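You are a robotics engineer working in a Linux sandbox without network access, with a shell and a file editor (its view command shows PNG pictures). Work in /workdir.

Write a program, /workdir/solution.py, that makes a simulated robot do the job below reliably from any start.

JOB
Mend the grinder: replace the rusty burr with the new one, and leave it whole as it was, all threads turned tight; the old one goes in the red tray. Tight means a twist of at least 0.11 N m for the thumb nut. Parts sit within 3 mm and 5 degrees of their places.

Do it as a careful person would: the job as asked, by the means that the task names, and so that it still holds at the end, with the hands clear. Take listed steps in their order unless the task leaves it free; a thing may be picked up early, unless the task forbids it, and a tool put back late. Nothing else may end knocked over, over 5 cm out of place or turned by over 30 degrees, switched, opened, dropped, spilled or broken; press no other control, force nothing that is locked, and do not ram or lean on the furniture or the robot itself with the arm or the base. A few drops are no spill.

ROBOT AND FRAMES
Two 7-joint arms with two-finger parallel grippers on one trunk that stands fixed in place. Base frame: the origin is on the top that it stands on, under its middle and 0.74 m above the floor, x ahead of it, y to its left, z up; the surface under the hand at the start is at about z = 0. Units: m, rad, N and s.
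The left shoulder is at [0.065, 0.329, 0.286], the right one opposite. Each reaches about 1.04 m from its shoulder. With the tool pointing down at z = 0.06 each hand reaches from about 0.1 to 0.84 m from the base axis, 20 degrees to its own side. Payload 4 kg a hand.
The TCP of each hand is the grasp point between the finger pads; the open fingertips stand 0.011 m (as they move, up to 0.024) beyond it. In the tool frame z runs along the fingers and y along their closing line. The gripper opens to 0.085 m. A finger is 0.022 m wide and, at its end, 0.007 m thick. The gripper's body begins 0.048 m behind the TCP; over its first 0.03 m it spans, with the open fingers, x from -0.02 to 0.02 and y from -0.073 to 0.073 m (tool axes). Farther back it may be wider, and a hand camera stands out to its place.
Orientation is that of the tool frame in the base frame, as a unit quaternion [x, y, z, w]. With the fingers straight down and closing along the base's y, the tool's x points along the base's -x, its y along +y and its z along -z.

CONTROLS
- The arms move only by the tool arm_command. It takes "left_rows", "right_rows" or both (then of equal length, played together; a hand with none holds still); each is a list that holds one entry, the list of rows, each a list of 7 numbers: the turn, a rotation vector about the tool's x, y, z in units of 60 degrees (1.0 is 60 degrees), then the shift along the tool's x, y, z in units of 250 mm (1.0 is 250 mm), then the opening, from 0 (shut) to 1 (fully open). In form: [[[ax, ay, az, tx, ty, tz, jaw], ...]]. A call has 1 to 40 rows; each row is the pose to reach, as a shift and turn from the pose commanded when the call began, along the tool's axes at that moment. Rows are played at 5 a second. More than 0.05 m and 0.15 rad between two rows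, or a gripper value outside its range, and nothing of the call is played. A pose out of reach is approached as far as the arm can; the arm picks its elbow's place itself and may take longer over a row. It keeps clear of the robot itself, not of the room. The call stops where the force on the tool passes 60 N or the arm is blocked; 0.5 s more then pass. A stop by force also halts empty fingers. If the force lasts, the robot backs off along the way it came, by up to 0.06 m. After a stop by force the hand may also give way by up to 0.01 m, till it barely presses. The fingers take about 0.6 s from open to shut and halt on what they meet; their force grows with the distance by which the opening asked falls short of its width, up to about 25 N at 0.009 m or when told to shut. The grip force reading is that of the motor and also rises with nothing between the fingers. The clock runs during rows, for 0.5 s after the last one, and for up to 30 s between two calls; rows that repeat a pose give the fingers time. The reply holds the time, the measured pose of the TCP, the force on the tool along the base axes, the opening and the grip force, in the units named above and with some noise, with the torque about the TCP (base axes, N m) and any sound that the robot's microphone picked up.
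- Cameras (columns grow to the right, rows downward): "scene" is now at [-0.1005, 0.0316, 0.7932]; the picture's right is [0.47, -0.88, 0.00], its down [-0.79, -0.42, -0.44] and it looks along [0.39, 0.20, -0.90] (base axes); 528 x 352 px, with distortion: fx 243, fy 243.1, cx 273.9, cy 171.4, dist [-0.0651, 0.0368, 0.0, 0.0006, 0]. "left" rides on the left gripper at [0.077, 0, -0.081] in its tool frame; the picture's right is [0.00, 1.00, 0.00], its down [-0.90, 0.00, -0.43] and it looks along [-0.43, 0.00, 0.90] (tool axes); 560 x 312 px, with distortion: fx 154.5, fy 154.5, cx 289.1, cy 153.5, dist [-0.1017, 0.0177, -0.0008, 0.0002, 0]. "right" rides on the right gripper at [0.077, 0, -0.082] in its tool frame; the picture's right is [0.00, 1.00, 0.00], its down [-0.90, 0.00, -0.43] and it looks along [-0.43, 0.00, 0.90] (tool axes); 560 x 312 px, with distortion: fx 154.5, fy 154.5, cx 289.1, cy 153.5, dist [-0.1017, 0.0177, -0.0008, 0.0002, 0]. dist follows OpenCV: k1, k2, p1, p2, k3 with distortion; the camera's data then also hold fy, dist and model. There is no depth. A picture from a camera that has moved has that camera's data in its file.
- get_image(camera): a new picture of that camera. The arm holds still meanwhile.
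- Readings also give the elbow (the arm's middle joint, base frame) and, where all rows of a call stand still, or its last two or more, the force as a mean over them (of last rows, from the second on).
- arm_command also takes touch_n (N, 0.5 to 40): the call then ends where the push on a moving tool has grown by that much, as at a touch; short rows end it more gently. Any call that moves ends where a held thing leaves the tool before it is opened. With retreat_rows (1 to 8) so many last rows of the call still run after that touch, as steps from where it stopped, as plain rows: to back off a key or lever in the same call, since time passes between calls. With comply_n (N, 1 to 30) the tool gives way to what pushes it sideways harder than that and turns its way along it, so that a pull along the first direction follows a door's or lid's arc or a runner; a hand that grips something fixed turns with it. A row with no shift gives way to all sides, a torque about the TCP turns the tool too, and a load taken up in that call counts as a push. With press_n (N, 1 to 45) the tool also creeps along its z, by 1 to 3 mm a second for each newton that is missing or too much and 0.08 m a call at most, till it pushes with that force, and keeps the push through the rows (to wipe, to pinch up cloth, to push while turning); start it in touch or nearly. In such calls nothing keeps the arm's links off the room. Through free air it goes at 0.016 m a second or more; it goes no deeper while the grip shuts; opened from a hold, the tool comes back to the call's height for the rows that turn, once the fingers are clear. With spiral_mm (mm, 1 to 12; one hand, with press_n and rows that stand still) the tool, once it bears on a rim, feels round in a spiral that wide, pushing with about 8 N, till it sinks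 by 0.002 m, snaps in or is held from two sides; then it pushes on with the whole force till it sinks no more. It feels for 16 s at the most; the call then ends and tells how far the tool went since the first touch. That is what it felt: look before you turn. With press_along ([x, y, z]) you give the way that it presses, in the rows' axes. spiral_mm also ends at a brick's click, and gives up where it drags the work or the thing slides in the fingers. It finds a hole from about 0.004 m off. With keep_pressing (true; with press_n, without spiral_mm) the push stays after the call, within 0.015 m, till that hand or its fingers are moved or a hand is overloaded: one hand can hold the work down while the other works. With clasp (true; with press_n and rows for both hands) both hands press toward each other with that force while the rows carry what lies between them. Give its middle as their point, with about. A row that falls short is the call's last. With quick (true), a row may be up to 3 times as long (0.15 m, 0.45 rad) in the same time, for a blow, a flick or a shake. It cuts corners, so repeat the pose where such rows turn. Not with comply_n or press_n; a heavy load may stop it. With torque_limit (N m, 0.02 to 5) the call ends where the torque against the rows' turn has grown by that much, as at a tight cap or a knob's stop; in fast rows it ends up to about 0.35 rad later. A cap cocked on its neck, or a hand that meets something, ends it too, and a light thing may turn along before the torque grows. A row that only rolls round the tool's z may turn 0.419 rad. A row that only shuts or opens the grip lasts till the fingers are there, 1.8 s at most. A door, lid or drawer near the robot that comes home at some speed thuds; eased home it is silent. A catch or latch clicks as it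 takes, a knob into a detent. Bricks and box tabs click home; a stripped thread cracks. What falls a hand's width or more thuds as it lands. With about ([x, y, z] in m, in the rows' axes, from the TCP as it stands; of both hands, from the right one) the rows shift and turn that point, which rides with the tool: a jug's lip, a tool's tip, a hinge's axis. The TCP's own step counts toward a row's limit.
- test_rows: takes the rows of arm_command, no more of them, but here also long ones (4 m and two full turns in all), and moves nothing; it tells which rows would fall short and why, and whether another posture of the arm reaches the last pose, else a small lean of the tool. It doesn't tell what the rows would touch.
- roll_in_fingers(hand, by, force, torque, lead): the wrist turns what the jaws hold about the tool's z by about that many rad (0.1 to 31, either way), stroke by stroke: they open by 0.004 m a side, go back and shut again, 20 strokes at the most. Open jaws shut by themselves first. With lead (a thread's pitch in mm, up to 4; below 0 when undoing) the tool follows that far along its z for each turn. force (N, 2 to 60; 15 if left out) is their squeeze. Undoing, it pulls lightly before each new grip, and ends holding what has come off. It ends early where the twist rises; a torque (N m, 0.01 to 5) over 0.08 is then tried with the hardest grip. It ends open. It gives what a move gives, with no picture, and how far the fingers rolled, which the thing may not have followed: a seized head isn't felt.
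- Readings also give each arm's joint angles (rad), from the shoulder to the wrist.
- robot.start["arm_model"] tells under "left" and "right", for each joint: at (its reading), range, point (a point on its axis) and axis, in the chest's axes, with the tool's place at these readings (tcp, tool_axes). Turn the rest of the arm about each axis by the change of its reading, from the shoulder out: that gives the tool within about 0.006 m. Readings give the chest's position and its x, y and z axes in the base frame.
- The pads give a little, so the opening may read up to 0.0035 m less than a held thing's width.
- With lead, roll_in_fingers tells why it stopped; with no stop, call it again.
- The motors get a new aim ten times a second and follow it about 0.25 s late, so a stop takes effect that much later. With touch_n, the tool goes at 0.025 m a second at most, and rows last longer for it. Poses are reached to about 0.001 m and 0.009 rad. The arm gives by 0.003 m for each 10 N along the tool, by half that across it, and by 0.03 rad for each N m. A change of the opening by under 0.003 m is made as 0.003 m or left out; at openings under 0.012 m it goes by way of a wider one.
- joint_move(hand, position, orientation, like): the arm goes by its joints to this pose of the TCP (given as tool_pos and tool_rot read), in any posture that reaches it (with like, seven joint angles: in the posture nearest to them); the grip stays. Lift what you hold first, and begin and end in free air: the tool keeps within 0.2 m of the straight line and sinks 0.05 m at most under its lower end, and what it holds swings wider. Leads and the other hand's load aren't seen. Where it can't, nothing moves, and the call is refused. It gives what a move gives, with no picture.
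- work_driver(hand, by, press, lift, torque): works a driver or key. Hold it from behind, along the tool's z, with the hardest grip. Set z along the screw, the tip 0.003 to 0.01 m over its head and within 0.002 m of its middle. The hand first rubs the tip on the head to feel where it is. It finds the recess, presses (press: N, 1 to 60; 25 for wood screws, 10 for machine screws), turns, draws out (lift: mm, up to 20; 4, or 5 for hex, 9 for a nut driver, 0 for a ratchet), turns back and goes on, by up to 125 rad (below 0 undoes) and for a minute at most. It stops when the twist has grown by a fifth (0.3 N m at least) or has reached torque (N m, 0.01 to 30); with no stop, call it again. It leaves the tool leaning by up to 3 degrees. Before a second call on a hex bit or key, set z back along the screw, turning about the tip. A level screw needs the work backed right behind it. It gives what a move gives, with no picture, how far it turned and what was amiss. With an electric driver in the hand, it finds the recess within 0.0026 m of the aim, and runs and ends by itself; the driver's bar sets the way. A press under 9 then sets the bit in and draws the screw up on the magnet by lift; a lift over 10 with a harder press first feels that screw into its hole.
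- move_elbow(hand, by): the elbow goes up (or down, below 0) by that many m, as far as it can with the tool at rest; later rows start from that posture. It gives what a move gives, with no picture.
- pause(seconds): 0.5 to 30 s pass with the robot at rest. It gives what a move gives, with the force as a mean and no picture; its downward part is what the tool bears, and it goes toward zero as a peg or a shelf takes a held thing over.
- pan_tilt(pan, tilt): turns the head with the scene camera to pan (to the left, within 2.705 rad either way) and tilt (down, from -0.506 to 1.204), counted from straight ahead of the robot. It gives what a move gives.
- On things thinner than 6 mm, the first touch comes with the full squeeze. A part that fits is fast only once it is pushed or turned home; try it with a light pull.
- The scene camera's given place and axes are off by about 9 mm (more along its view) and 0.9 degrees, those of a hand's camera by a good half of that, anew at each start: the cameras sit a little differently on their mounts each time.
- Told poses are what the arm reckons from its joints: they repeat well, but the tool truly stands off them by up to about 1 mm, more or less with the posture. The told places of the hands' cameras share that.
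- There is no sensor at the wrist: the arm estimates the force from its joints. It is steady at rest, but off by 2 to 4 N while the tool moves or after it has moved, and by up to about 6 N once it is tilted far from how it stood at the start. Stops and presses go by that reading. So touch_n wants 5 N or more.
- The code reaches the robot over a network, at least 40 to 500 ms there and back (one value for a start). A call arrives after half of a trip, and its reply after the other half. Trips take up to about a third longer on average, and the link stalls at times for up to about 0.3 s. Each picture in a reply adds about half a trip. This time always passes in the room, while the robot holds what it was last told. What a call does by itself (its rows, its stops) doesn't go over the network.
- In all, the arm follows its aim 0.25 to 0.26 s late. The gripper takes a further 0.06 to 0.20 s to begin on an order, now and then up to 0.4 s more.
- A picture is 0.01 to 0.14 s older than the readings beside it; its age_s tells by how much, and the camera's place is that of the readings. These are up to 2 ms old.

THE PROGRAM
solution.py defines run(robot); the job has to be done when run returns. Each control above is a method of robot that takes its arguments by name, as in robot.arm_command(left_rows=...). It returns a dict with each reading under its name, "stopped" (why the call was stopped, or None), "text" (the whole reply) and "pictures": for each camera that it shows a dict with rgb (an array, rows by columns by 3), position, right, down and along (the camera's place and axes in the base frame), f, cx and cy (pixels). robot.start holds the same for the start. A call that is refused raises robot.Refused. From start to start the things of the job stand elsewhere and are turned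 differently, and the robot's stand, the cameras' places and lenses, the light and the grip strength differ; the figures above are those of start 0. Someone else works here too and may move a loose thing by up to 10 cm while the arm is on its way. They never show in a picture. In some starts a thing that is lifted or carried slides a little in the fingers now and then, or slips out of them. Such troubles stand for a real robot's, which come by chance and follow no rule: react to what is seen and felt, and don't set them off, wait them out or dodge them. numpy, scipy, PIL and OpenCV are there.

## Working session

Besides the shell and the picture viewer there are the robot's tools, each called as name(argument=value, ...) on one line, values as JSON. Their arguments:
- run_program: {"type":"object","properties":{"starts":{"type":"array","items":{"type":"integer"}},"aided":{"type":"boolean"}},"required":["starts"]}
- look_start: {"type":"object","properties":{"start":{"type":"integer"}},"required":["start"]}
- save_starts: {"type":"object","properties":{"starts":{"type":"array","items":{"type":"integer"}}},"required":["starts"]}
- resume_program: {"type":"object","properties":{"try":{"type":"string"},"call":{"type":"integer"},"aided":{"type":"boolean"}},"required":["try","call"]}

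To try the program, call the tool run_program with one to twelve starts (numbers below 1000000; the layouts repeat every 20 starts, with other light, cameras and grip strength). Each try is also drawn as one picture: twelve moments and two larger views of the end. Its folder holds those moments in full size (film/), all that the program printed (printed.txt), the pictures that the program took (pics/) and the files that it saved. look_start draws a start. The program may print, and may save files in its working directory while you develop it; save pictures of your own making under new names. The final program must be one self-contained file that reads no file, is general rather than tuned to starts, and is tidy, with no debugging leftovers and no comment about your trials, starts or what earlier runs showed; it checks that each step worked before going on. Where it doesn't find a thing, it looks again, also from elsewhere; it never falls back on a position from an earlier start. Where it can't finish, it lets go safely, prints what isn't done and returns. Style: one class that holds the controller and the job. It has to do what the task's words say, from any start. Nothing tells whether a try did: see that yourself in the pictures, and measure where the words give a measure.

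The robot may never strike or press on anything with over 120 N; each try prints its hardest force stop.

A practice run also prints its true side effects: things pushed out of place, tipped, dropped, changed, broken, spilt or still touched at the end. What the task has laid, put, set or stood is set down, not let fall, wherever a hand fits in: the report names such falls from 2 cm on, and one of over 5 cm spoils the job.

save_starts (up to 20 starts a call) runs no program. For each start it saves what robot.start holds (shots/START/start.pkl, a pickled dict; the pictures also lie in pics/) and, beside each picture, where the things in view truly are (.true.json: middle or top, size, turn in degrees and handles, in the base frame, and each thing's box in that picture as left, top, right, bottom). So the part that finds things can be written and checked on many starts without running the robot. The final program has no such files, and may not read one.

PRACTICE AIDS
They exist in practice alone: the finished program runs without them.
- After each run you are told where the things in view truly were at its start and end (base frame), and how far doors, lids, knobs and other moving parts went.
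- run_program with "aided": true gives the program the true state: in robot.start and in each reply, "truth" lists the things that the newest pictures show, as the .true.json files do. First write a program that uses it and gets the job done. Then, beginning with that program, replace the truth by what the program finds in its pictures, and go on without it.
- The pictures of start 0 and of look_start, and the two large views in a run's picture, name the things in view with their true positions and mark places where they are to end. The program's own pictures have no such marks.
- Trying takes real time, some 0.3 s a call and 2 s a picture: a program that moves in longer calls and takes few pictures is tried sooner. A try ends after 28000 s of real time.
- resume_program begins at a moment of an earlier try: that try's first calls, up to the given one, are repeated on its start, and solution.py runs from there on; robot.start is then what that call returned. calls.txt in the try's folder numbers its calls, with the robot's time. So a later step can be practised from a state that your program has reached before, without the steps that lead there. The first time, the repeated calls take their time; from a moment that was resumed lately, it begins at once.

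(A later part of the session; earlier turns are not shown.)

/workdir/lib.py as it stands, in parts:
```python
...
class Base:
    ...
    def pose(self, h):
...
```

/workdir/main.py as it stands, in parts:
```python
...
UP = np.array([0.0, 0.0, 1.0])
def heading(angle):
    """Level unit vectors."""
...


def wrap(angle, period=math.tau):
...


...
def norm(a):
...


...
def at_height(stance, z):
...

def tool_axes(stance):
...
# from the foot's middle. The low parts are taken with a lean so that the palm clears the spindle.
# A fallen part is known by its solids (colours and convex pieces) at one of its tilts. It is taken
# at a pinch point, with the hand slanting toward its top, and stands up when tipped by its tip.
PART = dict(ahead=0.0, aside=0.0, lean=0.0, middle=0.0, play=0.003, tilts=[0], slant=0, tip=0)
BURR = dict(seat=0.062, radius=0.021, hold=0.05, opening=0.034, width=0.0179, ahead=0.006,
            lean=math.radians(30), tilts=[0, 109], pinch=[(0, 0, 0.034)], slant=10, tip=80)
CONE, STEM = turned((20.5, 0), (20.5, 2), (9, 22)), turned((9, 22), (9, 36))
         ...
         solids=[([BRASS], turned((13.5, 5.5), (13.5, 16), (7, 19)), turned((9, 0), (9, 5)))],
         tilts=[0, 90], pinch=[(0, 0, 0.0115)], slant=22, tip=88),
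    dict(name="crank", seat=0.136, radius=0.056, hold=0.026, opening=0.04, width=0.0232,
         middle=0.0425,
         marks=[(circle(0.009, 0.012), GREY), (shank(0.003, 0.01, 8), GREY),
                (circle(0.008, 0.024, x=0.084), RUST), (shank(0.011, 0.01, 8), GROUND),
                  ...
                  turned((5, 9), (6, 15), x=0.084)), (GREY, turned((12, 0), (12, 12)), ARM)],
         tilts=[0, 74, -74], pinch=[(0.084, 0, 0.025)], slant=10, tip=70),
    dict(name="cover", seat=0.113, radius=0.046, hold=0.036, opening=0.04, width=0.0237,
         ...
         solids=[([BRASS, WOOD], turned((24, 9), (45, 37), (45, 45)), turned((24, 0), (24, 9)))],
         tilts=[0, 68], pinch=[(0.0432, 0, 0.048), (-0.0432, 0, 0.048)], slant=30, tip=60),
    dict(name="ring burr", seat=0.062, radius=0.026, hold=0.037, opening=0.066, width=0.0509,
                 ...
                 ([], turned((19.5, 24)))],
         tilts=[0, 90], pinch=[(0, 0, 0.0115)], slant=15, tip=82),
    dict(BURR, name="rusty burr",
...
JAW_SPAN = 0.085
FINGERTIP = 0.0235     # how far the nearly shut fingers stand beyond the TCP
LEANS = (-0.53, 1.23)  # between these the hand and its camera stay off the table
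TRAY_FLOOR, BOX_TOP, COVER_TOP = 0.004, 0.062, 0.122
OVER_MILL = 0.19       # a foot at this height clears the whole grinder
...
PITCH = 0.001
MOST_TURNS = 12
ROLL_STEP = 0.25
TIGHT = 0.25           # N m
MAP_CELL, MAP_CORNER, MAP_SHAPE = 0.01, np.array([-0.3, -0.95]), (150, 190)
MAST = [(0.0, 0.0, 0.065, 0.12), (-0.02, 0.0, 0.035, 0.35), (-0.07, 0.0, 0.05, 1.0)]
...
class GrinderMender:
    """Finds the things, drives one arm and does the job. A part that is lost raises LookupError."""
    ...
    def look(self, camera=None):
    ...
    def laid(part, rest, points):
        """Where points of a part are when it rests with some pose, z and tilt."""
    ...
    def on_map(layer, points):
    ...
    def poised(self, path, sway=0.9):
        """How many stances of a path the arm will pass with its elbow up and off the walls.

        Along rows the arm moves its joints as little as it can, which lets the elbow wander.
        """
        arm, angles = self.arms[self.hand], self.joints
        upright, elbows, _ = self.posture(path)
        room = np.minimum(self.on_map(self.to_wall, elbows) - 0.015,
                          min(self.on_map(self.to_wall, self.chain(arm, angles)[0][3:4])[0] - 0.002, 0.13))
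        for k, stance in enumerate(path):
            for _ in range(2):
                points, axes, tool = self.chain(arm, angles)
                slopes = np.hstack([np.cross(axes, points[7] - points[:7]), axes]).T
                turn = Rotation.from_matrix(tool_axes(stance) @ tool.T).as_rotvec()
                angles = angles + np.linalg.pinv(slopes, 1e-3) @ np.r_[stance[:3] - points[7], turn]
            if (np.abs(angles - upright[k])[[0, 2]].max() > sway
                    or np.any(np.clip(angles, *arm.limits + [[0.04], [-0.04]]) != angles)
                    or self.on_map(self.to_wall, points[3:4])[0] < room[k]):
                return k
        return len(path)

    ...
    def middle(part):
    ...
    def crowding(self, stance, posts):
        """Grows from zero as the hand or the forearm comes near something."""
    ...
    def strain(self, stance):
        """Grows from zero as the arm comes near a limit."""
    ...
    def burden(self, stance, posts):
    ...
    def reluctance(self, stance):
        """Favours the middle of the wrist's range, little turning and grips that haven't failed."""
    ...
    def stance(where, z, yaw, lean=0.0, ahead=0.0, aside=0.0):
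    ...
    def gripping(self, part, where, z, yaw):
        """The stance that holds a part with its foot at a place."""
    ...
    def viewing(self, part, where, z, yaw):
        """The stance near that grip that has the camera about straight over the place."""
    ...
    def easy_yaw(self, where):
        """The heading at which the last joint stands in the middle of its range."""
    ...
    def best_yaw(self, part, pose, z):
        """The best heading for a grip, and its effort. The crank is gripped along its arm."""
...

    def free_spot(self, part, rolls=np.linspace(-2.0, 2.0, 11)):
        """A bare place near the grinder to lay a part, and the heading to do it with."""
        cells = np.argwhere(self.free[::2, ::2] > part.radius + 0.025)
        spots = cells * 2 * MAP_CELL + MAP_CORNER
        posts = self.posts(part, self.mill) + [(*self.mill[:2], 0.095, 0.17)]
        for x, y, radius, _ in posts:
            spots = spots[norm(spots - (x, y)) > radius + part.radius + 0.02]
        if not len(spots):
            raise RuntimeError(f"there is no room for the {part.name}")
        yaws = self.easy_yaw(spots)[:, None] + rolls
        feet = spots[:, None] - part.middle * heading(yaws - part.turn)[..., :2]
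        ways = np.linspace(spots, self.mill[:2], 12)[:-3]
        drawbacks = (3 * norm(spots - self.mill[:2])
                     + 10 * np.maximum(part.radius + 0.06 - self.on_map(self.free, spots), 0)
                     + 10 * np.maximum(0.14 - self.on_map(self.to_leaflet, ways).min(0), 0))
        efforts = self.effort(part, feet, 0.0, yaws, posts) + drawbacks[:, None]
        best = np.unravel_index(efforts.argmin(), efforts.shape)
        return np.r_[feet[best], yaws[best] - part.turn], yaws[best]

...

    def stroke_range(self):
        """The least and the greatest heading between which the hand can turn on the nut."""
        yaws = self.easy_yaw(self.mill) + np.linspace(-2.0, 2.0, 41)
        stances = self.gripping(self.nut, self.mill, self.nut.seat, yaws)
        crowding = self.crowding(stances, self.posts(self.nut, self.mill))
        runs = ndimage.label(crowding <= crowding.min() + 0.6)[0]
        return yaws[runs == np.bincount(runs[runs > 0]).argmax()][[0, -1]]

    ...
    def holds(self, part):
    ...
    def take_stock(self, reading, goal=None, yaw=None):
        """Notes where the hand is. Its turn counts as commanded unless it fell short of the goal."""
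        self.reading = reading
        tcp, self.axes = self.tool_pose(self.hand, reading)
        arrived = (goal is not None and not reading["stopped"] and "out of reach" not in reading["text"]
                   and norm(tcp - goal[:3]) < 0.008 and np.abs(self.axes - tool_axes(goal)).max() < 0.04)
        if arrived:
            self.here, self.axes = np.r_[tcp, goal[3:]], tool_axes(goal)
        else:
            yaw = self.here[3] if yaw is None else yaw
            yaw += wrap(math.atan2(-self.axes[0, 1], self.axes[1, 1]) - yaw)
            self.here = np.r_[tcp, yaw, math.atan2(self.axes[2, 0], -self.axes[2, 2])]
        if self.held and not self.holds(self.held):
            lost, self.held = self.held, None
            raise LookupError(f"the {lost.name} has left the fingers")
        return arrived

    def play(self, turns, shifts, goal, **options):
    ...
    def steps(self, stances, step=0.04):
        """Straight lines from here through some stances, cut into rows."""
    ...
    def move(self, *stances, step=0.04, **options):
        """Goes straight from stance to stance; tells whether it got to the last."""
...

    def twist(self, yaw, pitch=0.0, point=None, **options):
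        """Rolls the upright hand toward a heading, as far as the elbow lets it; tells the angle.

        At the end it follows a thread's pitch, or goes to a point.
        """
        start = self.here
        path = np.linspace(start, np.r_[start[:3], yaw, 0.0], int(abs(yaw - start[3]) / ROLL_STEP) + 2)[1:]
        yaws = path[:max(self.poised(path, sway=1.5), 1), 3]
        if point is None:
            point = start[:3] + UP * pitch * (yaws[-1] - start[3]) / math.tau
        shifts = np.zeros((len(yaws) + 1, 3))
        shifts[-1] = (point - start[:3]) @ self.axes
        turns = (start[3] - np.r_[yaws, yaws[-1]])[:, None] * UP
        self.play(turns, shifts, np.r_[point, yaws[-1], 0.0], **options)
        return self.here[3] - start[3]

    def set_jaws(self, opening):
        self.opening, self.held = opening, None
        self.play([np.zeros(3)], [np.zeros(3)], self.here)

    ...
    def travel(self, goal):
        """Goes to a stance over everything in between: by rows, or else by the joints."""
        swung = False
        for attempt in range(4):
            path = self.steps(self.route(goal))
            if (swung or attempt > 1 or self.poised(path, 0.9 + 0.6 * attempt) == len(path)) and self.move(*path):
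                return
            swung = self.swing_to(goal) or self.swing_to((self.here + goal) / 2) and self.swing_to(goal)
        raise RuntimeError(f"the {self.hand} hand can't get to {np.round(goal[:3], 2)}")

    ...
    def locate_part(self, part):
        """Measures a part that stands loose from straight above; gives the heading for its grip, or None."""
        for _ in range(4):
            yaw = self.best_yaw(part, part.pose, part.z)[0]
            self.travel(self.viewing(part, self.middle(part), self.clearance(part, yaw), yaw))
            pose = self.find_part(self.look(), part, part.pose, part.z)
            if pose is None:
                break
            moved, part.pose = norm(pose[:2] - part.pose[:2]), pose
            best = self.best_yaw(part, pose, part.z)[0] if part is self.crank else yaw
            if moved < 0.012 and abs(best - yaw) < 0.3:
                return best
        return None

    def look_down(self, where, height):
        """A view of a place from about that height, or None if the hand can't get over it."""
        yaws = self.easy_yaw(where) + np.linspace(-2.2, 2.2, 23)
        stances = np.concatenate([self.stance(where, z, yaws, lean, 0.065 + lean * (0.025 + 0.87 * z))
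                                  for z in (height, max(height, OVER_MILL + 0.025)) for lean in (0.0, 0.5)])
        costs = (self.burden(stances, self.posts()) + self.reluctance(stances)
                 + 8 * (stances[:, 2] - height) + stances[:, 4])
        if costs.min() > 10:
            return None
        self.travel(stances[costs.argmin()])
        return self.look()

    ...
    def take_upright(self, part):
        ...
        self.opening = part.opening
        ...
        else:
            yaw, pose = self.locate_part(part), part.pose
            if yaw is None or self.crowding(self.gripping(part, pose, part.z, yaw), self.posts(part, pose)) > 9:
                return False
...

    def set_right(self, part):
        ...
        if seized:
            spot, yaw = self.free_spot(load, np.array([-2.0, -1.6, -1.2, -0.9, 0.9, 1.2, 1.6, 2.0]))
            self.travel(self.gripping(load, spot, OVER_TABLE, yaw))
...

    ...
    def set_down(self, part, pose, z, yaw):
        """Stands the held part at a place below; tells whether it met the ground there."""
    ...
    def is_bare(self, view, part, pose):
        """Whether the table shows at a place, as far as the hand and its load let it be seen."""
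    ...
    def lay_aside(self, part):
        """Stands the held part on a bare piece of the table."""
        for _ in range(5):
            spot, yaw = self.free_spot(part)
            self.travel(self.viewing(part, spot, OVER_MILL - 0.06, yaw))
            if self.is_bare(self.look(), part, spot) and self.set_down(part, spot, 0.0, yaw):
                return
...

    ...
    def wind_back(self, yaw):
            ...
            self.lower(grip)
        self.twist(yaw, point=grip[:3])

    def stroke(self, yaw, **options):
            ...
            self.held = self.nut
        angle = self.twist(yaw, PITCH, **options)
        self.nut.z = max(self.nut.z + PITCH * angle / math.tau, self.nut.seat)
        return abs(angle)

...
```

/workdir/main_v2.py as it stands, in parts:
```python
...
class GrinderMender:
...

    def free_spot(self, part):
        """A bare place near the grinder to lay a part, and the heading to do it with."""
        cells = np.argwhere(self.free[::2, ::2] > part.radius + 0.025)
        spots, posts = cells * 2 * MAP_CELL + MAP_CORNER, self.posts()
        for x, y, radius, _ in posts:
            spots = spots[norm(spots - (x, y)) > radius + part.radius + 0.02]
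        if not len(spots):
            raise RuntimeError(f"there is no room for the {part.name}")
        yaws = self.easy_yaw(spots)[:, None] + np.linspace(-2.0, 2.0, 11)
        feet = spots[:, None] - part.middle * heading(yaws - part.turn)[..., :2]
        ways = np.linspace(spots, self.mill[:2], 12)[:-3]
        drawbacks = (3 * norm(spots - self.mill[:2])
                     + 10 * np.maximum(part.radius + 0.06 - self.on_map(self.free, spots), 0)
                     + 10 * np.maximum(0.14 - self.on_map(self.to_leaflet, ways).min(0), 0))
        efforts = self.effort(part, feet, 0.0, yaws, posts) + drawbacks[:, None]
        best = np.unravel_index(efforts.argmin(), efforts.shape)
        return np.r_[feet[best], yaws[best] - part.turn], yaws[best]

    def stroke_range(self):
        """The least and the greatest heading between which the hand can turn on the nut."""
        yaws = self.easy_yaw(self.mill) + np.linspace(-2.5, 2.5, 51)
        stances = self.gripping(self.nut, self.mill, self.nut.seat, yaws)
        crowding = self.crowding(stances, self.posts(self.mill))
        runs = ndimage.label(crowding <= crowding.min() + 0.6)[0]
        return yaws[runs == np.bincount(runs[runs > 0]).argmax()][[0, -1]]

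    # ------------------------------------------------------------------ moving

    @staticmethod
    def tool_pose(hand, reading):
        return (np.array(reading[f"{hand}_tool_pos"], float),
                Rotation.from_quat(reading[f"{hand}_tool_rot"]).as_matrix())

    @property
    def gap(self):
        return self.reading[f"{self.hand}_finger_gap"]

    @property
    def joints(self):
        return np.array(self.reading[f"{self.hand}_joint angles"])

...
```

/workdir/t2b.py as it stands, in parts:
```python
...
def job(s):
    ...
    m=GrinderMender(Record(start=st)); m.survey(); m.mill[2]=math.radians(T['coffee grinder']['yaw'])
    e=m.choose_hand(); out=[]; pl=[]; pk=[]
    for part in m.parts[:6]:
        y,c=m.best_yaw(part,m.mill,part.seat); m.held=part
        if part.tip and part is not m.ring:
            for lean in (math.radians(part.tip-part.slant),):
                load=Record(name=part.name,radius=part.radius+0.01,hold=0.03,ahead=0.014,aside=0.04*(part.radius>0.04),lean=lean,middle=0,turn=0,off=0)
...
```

```bash
cd /workdir; python mont.py /tmp/a.png 2 1.3 0 runs/022_start9/pics/279_left.png runs/022_start9/pics/281_left.png runs/022_start9/pics/288_left.png runs/022_start9/pics/308_left.png; sed -n '279,292p' runs/022_start9/calls.txt | cut -c1-150
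```

```text
279 662.2 s arm_command
280 663.5 s arm_command
281 665.4 s arm_command
282 667.3 s arm_command
283 680.8 s joint_move
284 682.3 s arm_command
285 682.7 s get_image
286 687.5 s arm_command
287 688.8 s arm_command
288 690.8 s arm_command
289 691.9 s arm_command
290 694.1 s joint_move
291 695.6 s arm_command
292 696.0 s get_image
```

View /tmp/a.png

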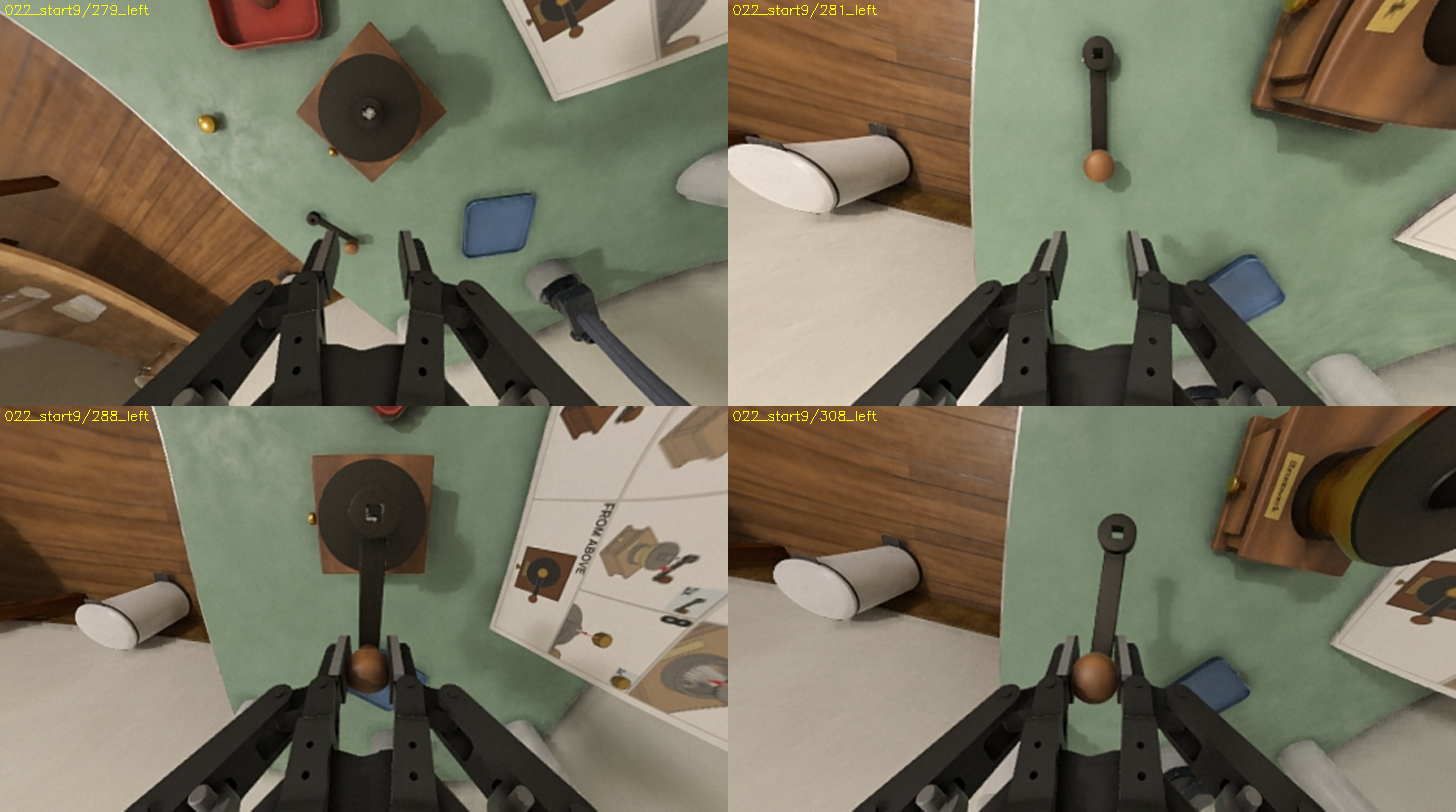

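```bash
cd /workdir; cp main.py main_v3.py; cat > ed2.py <<'E'
s=open('main.py').read()
def rep(a,b,n=1):
    global s
    assert s.count(a)==n,(s.count(a),a)
    s=s.replace(a,b)
def between(a,b,new):
    global s
    i=s.index(a); j=s.index(b,i); s=s[:i]+new+s[j:]
rep('''# A fallen part is known by its solids (colours and convex pieces) at one of its tilts. It is taken
# at a pinch point, with the hand slanting toward its top, and stands up when tipped by its tip.
PART = dict(ahead=0.0, aside=0.0, lean=0.0, middle=0.0, play=0.003, tilts=[0], slant=0, tip=0)''',
'''# A fallen part is known by its solids (colours and convex pieces) at one of its tilts, in degrees.
# It is taken at a pinch point, and falls back on its foot once tipped up to the tilt "settle".
PART = dict(ahead=0.0, aside=0.0, lean=0.0, middle=0.0, play=0.003, tilts=[0], settle=15)''')
rep("pinch=[(0, 0, 0.034)], slant=10, tip=80)","pinch=[(0, 0, 0.032)], settle=39)")
rep("pinch=[(0, 0, 0.0115)], slant=22, tip=88)","pinch=[(0, 0, 0.0115)], settle=20)")
rep("pinch=[(0.084, 0, 0.025)], slant=10, tip=70)","pinch=[(0.084, 0, 0.025)])")
rep("(-0.0432, 0, 0.048)], slant=30, tip=60)","(-0.0432, 0, 0.048)])")
rep("pinch=[(0, 0, 0.0115)], slant=15, tip=82)","pinch=[(0, 0, 0.0115)], settle=30)")
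rep("         middle=0.0425,\n","         middle=0.0425, play=0.0016,\n")
rep("LEANS = (-0.53, 1.23)  #","LEANS = (-0.65, 0.85)  #")
rep('''                    or self.on_map(self.to_wall, points[3:4])[0] < room[k]):''',
    '''                    or self.on_map(self.to_wall, points[3:4])[0] < room[k] or points[3, 2] < 0.34):''')
between("    def free_spot(self","    def stroke_range(self",'''    def free_spot(self, part):
        """A bare place between the hand and the grinder to lay a part, and the heading to do it with."""
        cells = np.argwhere(self.free[::2, ::2] > part.radius + 0.025)
        spots = cells * 2 * MAP_CELL + MAP_CORNER
        posts = self.posts(part, self.mill) + [(*self.mill[:2], 0.095, 0.17)]
        for x, y, radius, _ in posts:
            spots = spots[norm(spots - (x, y)) > radius + part.radius + 0.02]
        if not len(spots):
            raise RuntimeError(f"there is no room for the {part.name}")
        yaws = self.easy_yaw(spots)[:, None] + np.linspace(-2.0, 2.0, 11)
        feet = spots[:, None] - part.middle * heading(yaws - part.turn)[..., :2]
        ways = np.linspace(spots, self.mill[:2], 12)[:-3]
        drawbacks = (2 * norm(spots - self.mill[:2]) + norm(spots - self.here[:2])
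                     + self.strain(self.stance(spots, OVER_MILL + 0.05, self.easy_yaw(spots)))
                     + 10 * np.maximum(0.12 - spots[:, 0], 0)
                     + 10 * np.maximum(part.radius + 0.06 - self.on_map(self.free, spots), 0)
                     + 10 * np.maximum(0.14 - self.on_map(self.to_leaflet, ways).min(0), 0))
        efforts = self.effort(part, feet, 0.0, yaws, posts) + drawbacks[:, None]
        best = np.unravel_index(efforts.argmin(), efforts.shape)
        return np.r_[feet[best], yaws[best] - part.turn], yaws[best]

    def pinches(self, part):
        """The grips that shut along the axis of a fallen part's tilt: effort, the stance in front
        of the grip, the grip, the lean with which to set the part down, and the part's points."""
        posts, easy = self.posts(part, part.pose), self.easy_yaw(part.pose)
        is_round = part is not self.crank and part.tilt in (0.0, math.pi)
        tip = np.clip(abs(part.tilt) - math.radians(part.settle), 0, math.radians(80))
        for yaw, point, slant, sense in itertools.product(
                part.pose[2] + np.radians(range(0, 360, 20) if is_round else [0]),
                np.array(part.pinch), np.radians([-25, 0, 12, 25, 35, 45]), (-1, 1)):
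            rest = Record(pose=np.r_[part.pose[:2], yaw], z=part.z, tilt=part.tilt)
            lean = sense * slant
            if lean < LEANS[0]:
                continue
            yaw = easy + wrap(yaw - sense * math.copysign(math.pi / 2, part.tilt) - easy)
            grip = np.r_[self.laid(part, rest, point), yaw, lean]
            forward = np.r_[tool_axes(grip)[:, 2], 0, 0]
            depth = (grip[2] - part.z - 0.001 - 0.011 * abs(math.sin(lean))) / math.cos(lean)
            grip += (min(depth, 0.009) - FINGERTIP) * forward
            before = grip - 0.04 * forward
            tipped = LEANS[0] <= lean - sense * tip <= LEANS[1]
            effort = (self.burden(np.array([grip, before, at_height(before, OVER_MILL + 0.03)]), posts).sum()
                      + self.reluctance(grip) + 2 * abs(slant - tip / 2) + 7 * (not tipped))
            yield effort, before, grip, lean - tipped * sense * tip, self.laid(part, rest, part.hull)

''')
rep('''        if self.held and not self.holds(self.held):''','''        if self.held and self.gap < 0.4 * self.held.width:''')
between("    def twist(self","    def set_jaws(self",'''    def twist(self, yaw, pitch=0.0, **options):
        """Rolls the upright hand toward a heading, as far as the elbow lets it; tells the angle.

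        At the end it makes up for the pitch of a thread.
        """
        start = self.here
        path = np.linspace(start, np.r_[start[:3], yaw, 0.0], int(abs(yaw - start[3]) / ROLL_STEP) + 2)[1:]
        yaws = path[:max(self.poised(path, sway=1.5), 1), 3]
        climb = UP * pitch * (yaws[-1] - start[3]) / math.tau
        shifts = np.zeros((len(yaws) + 1, 3))
        shifts[-1] = climb @ self.axes
        turns = (start[3] - np.r_[yaws, yaws[-1]])[:, None] * UP
        self.play(turns, shifts, np.r_[start[:3] + climb, yaws[-1], 0.0], **options)
        return self.here[3] - start[3]

''')
rep('''            if (swung or attempt > 1 or self.poised(path, 0.9 + 0.6 * attempt) == len(path)) and self.move(*path):''',
'''            sway = 1.5 if attempt or self.held else 0.9
            if (swung or attempt > 1 or self.poised(path, sway) == len(path)) and self.move(*path):''')
rep('''            yaw = self.best_yaw(part, part.pose, part.z)[0]
            self.travel(self.viewing(part, self.middle(part)''','''            yaw, effort = self.best_yaw(part, part.pose, part.z)
            if effort > AWKWARD:
                break
            self.travel(self.viewing(part, self.middle(part)''')
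rep('''            if yaw is None or self.crowding(self.gripping(part, pose, part.z, yaw), self.posts(part, pose)) > 9:''','''            if yaw is None:''')
rep("        if costs.min() > 10:","        if costs.min() > AWKWARD:")
rep("ROLL_STEP = 0.25\n","ROLL_STEP = 0.25\nAWKWARD = 10           # the effort beyond which a stance is out of the question\n")
rep("self.free_spot(load, np.array([-2.0, -1.6, -1.2, -0.9, 0.9, 1.2, 1.6, 2.0]))","self.free_spot(load)")
rep('''        for _ in range(5):
            spot, yaw = self.free_spot(part)''','''        for attempt in range(4):
            spot, yaw = self.free_spot(part)''')
rep('''            if self.is_bare(self.look(), part, spot) and self.set_down(part, spot, 0.0, yaw):''',
'''            if (attempt or self.is_bare(self.look(), part, spot)) and self.set_down(part, spot, 0.0, yaw):''')
rep('''        self.twist(yaw, point=grip[:3])
''','''        self.twist(yaw)
        if norm(self.here[:3] - grip[:3]) > 0.0008:
            self.move(np.r_[grip[:3], self.here[3:]])
''')
rep('''        angle = self.twist(yaw, PITCH, **options)
''','''        start = self.here[:2]
        angle = self.twist(yaw, PITCH, **options)
        self.mill[:2] = (start + self.here[:2]) / 2
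''')
open('main.py','w').write(s)
E
python ed2.py && cat > x1.py <<'E'

# ---- drop experiment: every part is let fall once on its way out
_lay = GrinderMender.lay_aside
_DROPPED = set()
def _drop(self, part):
    spot, yaw = self.free_spot(part)
    over = self.gripping(part, spot, OVER_MILL, yaw)
    way = self.mill[:2] - spot[:2]; way = np.r_[way / norm(way), 0, 0, 0]
    self.travel(over + 0.05 * way)
    path = self.steps([over - 0.04 * way], 0.03)
    rows = [[0., 0., 0., *map(float, (p[:3] - self.here[:3]) @ self.axes / 0.25), (part.width + 0.006) / JAW_SPAN] for p in path]
    self.held = None; self.opening = part.width + 0.006
    self.take_stock(self.robot.arm_command(**{self.hand + "_rows": [rows]}), path[-1])
    raise LookupError("dropped " + part.name)
def _once(f):
    def g(self, part):
        if part.name not in _DROPPED:
            _DROPPED.add(part.name); _drop(self, part)
        return f(self, part)
    g.__name__ = f.__name__
    return g
for _n in ("lay_aside", "scrap", "build_in"):
    setattr(GrinderMender, _n, _once(getattr(GrinderMender, _n)))
_fn = GrinderMender.fetch_new_burr
def _fetch(self):
    _fn(self)
    raise RuntimeError("end of experiment")
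GrinderMender.fetch_new_burr = _fetch
E
cat main.py dbg.py x1.py > solution.py; python -c "import solution"; sed -i 's/for lean in (math.radians(part.tip-part.slant),):/for lean in (0.61,-0.61):/; s/if part.tip and/if len(part.tilts)>1 and/; s/m.free_spot(load,np.array(\[[^]]*\]))/m.free_spot(load)/; s/e=m.choose_hand();/e=m.choose_hand(); m.here=np.r_[m.mill[:2],0.2,m.easy_yaw(m.mill),0];/' t2b.py; python t2b.py | sed -E 's/sh\[.*stroke[^|]*//'
```

```text
 0 r L21 R4 | place 1.2/0.0 -0.8/0.0 1.2/0.0 -1.6/0.0 1.2/0.0 -0.4/0.0 1.2/0.5 -0.4/0.0 | pick med 5 max 97 tip 56%
 1 l L3 R24 | place 0.8/0.0 0.4/0.0 0.8/0.0 0.8/0.0 0.8/0.0 -1.2/0.0 -1.2/0.0 -1.6/0.0 | pick med 8 max 58 tip 44%
 2 r L3 R2 | place 1.2/0.1 -1.2/0.0 1.2/0.0 -0.8/0.0 1.2/0.0 -0.8/0.0 1.2/0.0 0.0/0.0 | pick med 9 max 33 tip 70%
 3 r L13 R1 | place 1.6/0.0 -0.4/0.0 1.2/0.4 -0.8/0.0 0.8/0.0 -0.4/0.0 0.8/0.0 -0.8/0.0 | pick med 8 max 22 tip 64%
 4 r L6 R6 | place 1.2/0.0 0.8/0.0 1.2/0.0 -0.8/0.0 1.2/0.0 -1.2/0.1 2.0/0.6 0.0/0.0 | pick med 9 max 83 tip 64%
 5 l L4 R8 | place -1.2/0.0 -0.4/0.0 1.2/0.1 0.8/0.0 1.6/0.0 2.0/0.6 -1.6/0.4 0.4/1.2 | pick med 8 max 36 tip 59%
 6 l L5 R34 | place 0.8/0.0 0.0/0.0 1.2/0.1 0.4/0.0 0.8/0.3 0.4/0.0 1.6/1.3 -0.8/0.1 | pick med 13 max 39 tip 39%
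 7 l L4 R14 | place 1.2/0.1 0.4/0.0 1.2/0.1 -0.8/0.0 -1.2/0.1 -1.2/0.6 0.8/1.4 -0.8/0.5 | pick med 10 max 19 tip 59%
 8 l L2 R5 | place -1.6/0.2 -0.8/0.0 -1.6/0.4 -0.4/0.0 1.2/0.0 0.4/0.0 1.6/0.2 -0.8/0.2 | pick med 8 max 16 tip 64%
 9 l L3 R6 | place 1.6/0.0 0.4/0.0 -1.2/0.2 -0.8/0.0 -1.2/0.2 1.2/0.0 -0.8/0.2 0.0/0.9 | pick med 6 max 28 tip 76%
10 l L2 R2 | place -1.2/0.5 -0.8/0.0 1.2/0.1 -0.4/0.0 1.2/0.1 -0.4/0.0 1.2/0.2 0.8/0.6 | pick med 6 max 26 tip 58%
11 l L5 R5 | place -0.8/0.0 0.0/0.0 -1.2/0.0 2.0/0.0 1.2/0.2 0.4/0.0 1.2/0.0 0.4/0.0 | pick med 7 max 34 tip 68%
12 r L5 R3 | place -1.6/0.2 0.0/0.0 -1.2/0.0 0.4/0.0 1.2/0.1 -0.8/0.0 -1.2/0.6 0.0/0.0 | pick med 9 max 55 tip 53%
13 r L8 R4 | place 1.6/0.0 -0.8/0.0 1.2/0.1 -0.4/0.0 0.8/0.0 0.0/0.0 0.8/0.0 -0.4/0.0 | pick med 9 max 28 tip 65%
14 r L25 R4 | place 0.8/0.0 0.0/0.0 0.8/0.7 -0.4/0.1 1.6/0.2 0.0/0.0 -0.8/0.0 0.0/0.0 | pick med 8 max 67 tip 71%
15 l L6 R12 | place -0.8/0.0 0.0/0.0 1.2/0.1 0.4/0.0 0.8/0.1 1.2/0.0 0.8/0.1 -1.2/0.1 | pick med 6 max 46 tip 76%
16 l L16 R130 | place 1.2/0.0 0.0/0.0 1.2/0.0 0.0/0.4 0.8/0.0 0.0/0.4 0.8/0.0 0.0/0.2 | pick med 9 max 102 tip 52%
17 r L11 R4 | place -1.2/0.0 -0.4/0.0 -1.6/0.2 -0.4/0.0 1.2/0.0 0.0/0.1 1.2/0.1 -0.4/0.0 | pick med 11 max 53 tip 50%
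18 r L6 R3 | place -1.2/0.0 -0.8/0.0 -0.8/0.0 -0.4/0.0 1.2/0.1 0.4/0.0 1.6/0.2 0.8/0.0 | pick med 7 max 18 tip 71%
19 l L3 R10 | place 0.8/0.0 0.8/0.0 0.8/0.0 -0.8/0.0 0.8/0.0 -0.8/0.0 1.2/0.7 0.0/0.0 | pick med 6 max 22 tip 60%
```

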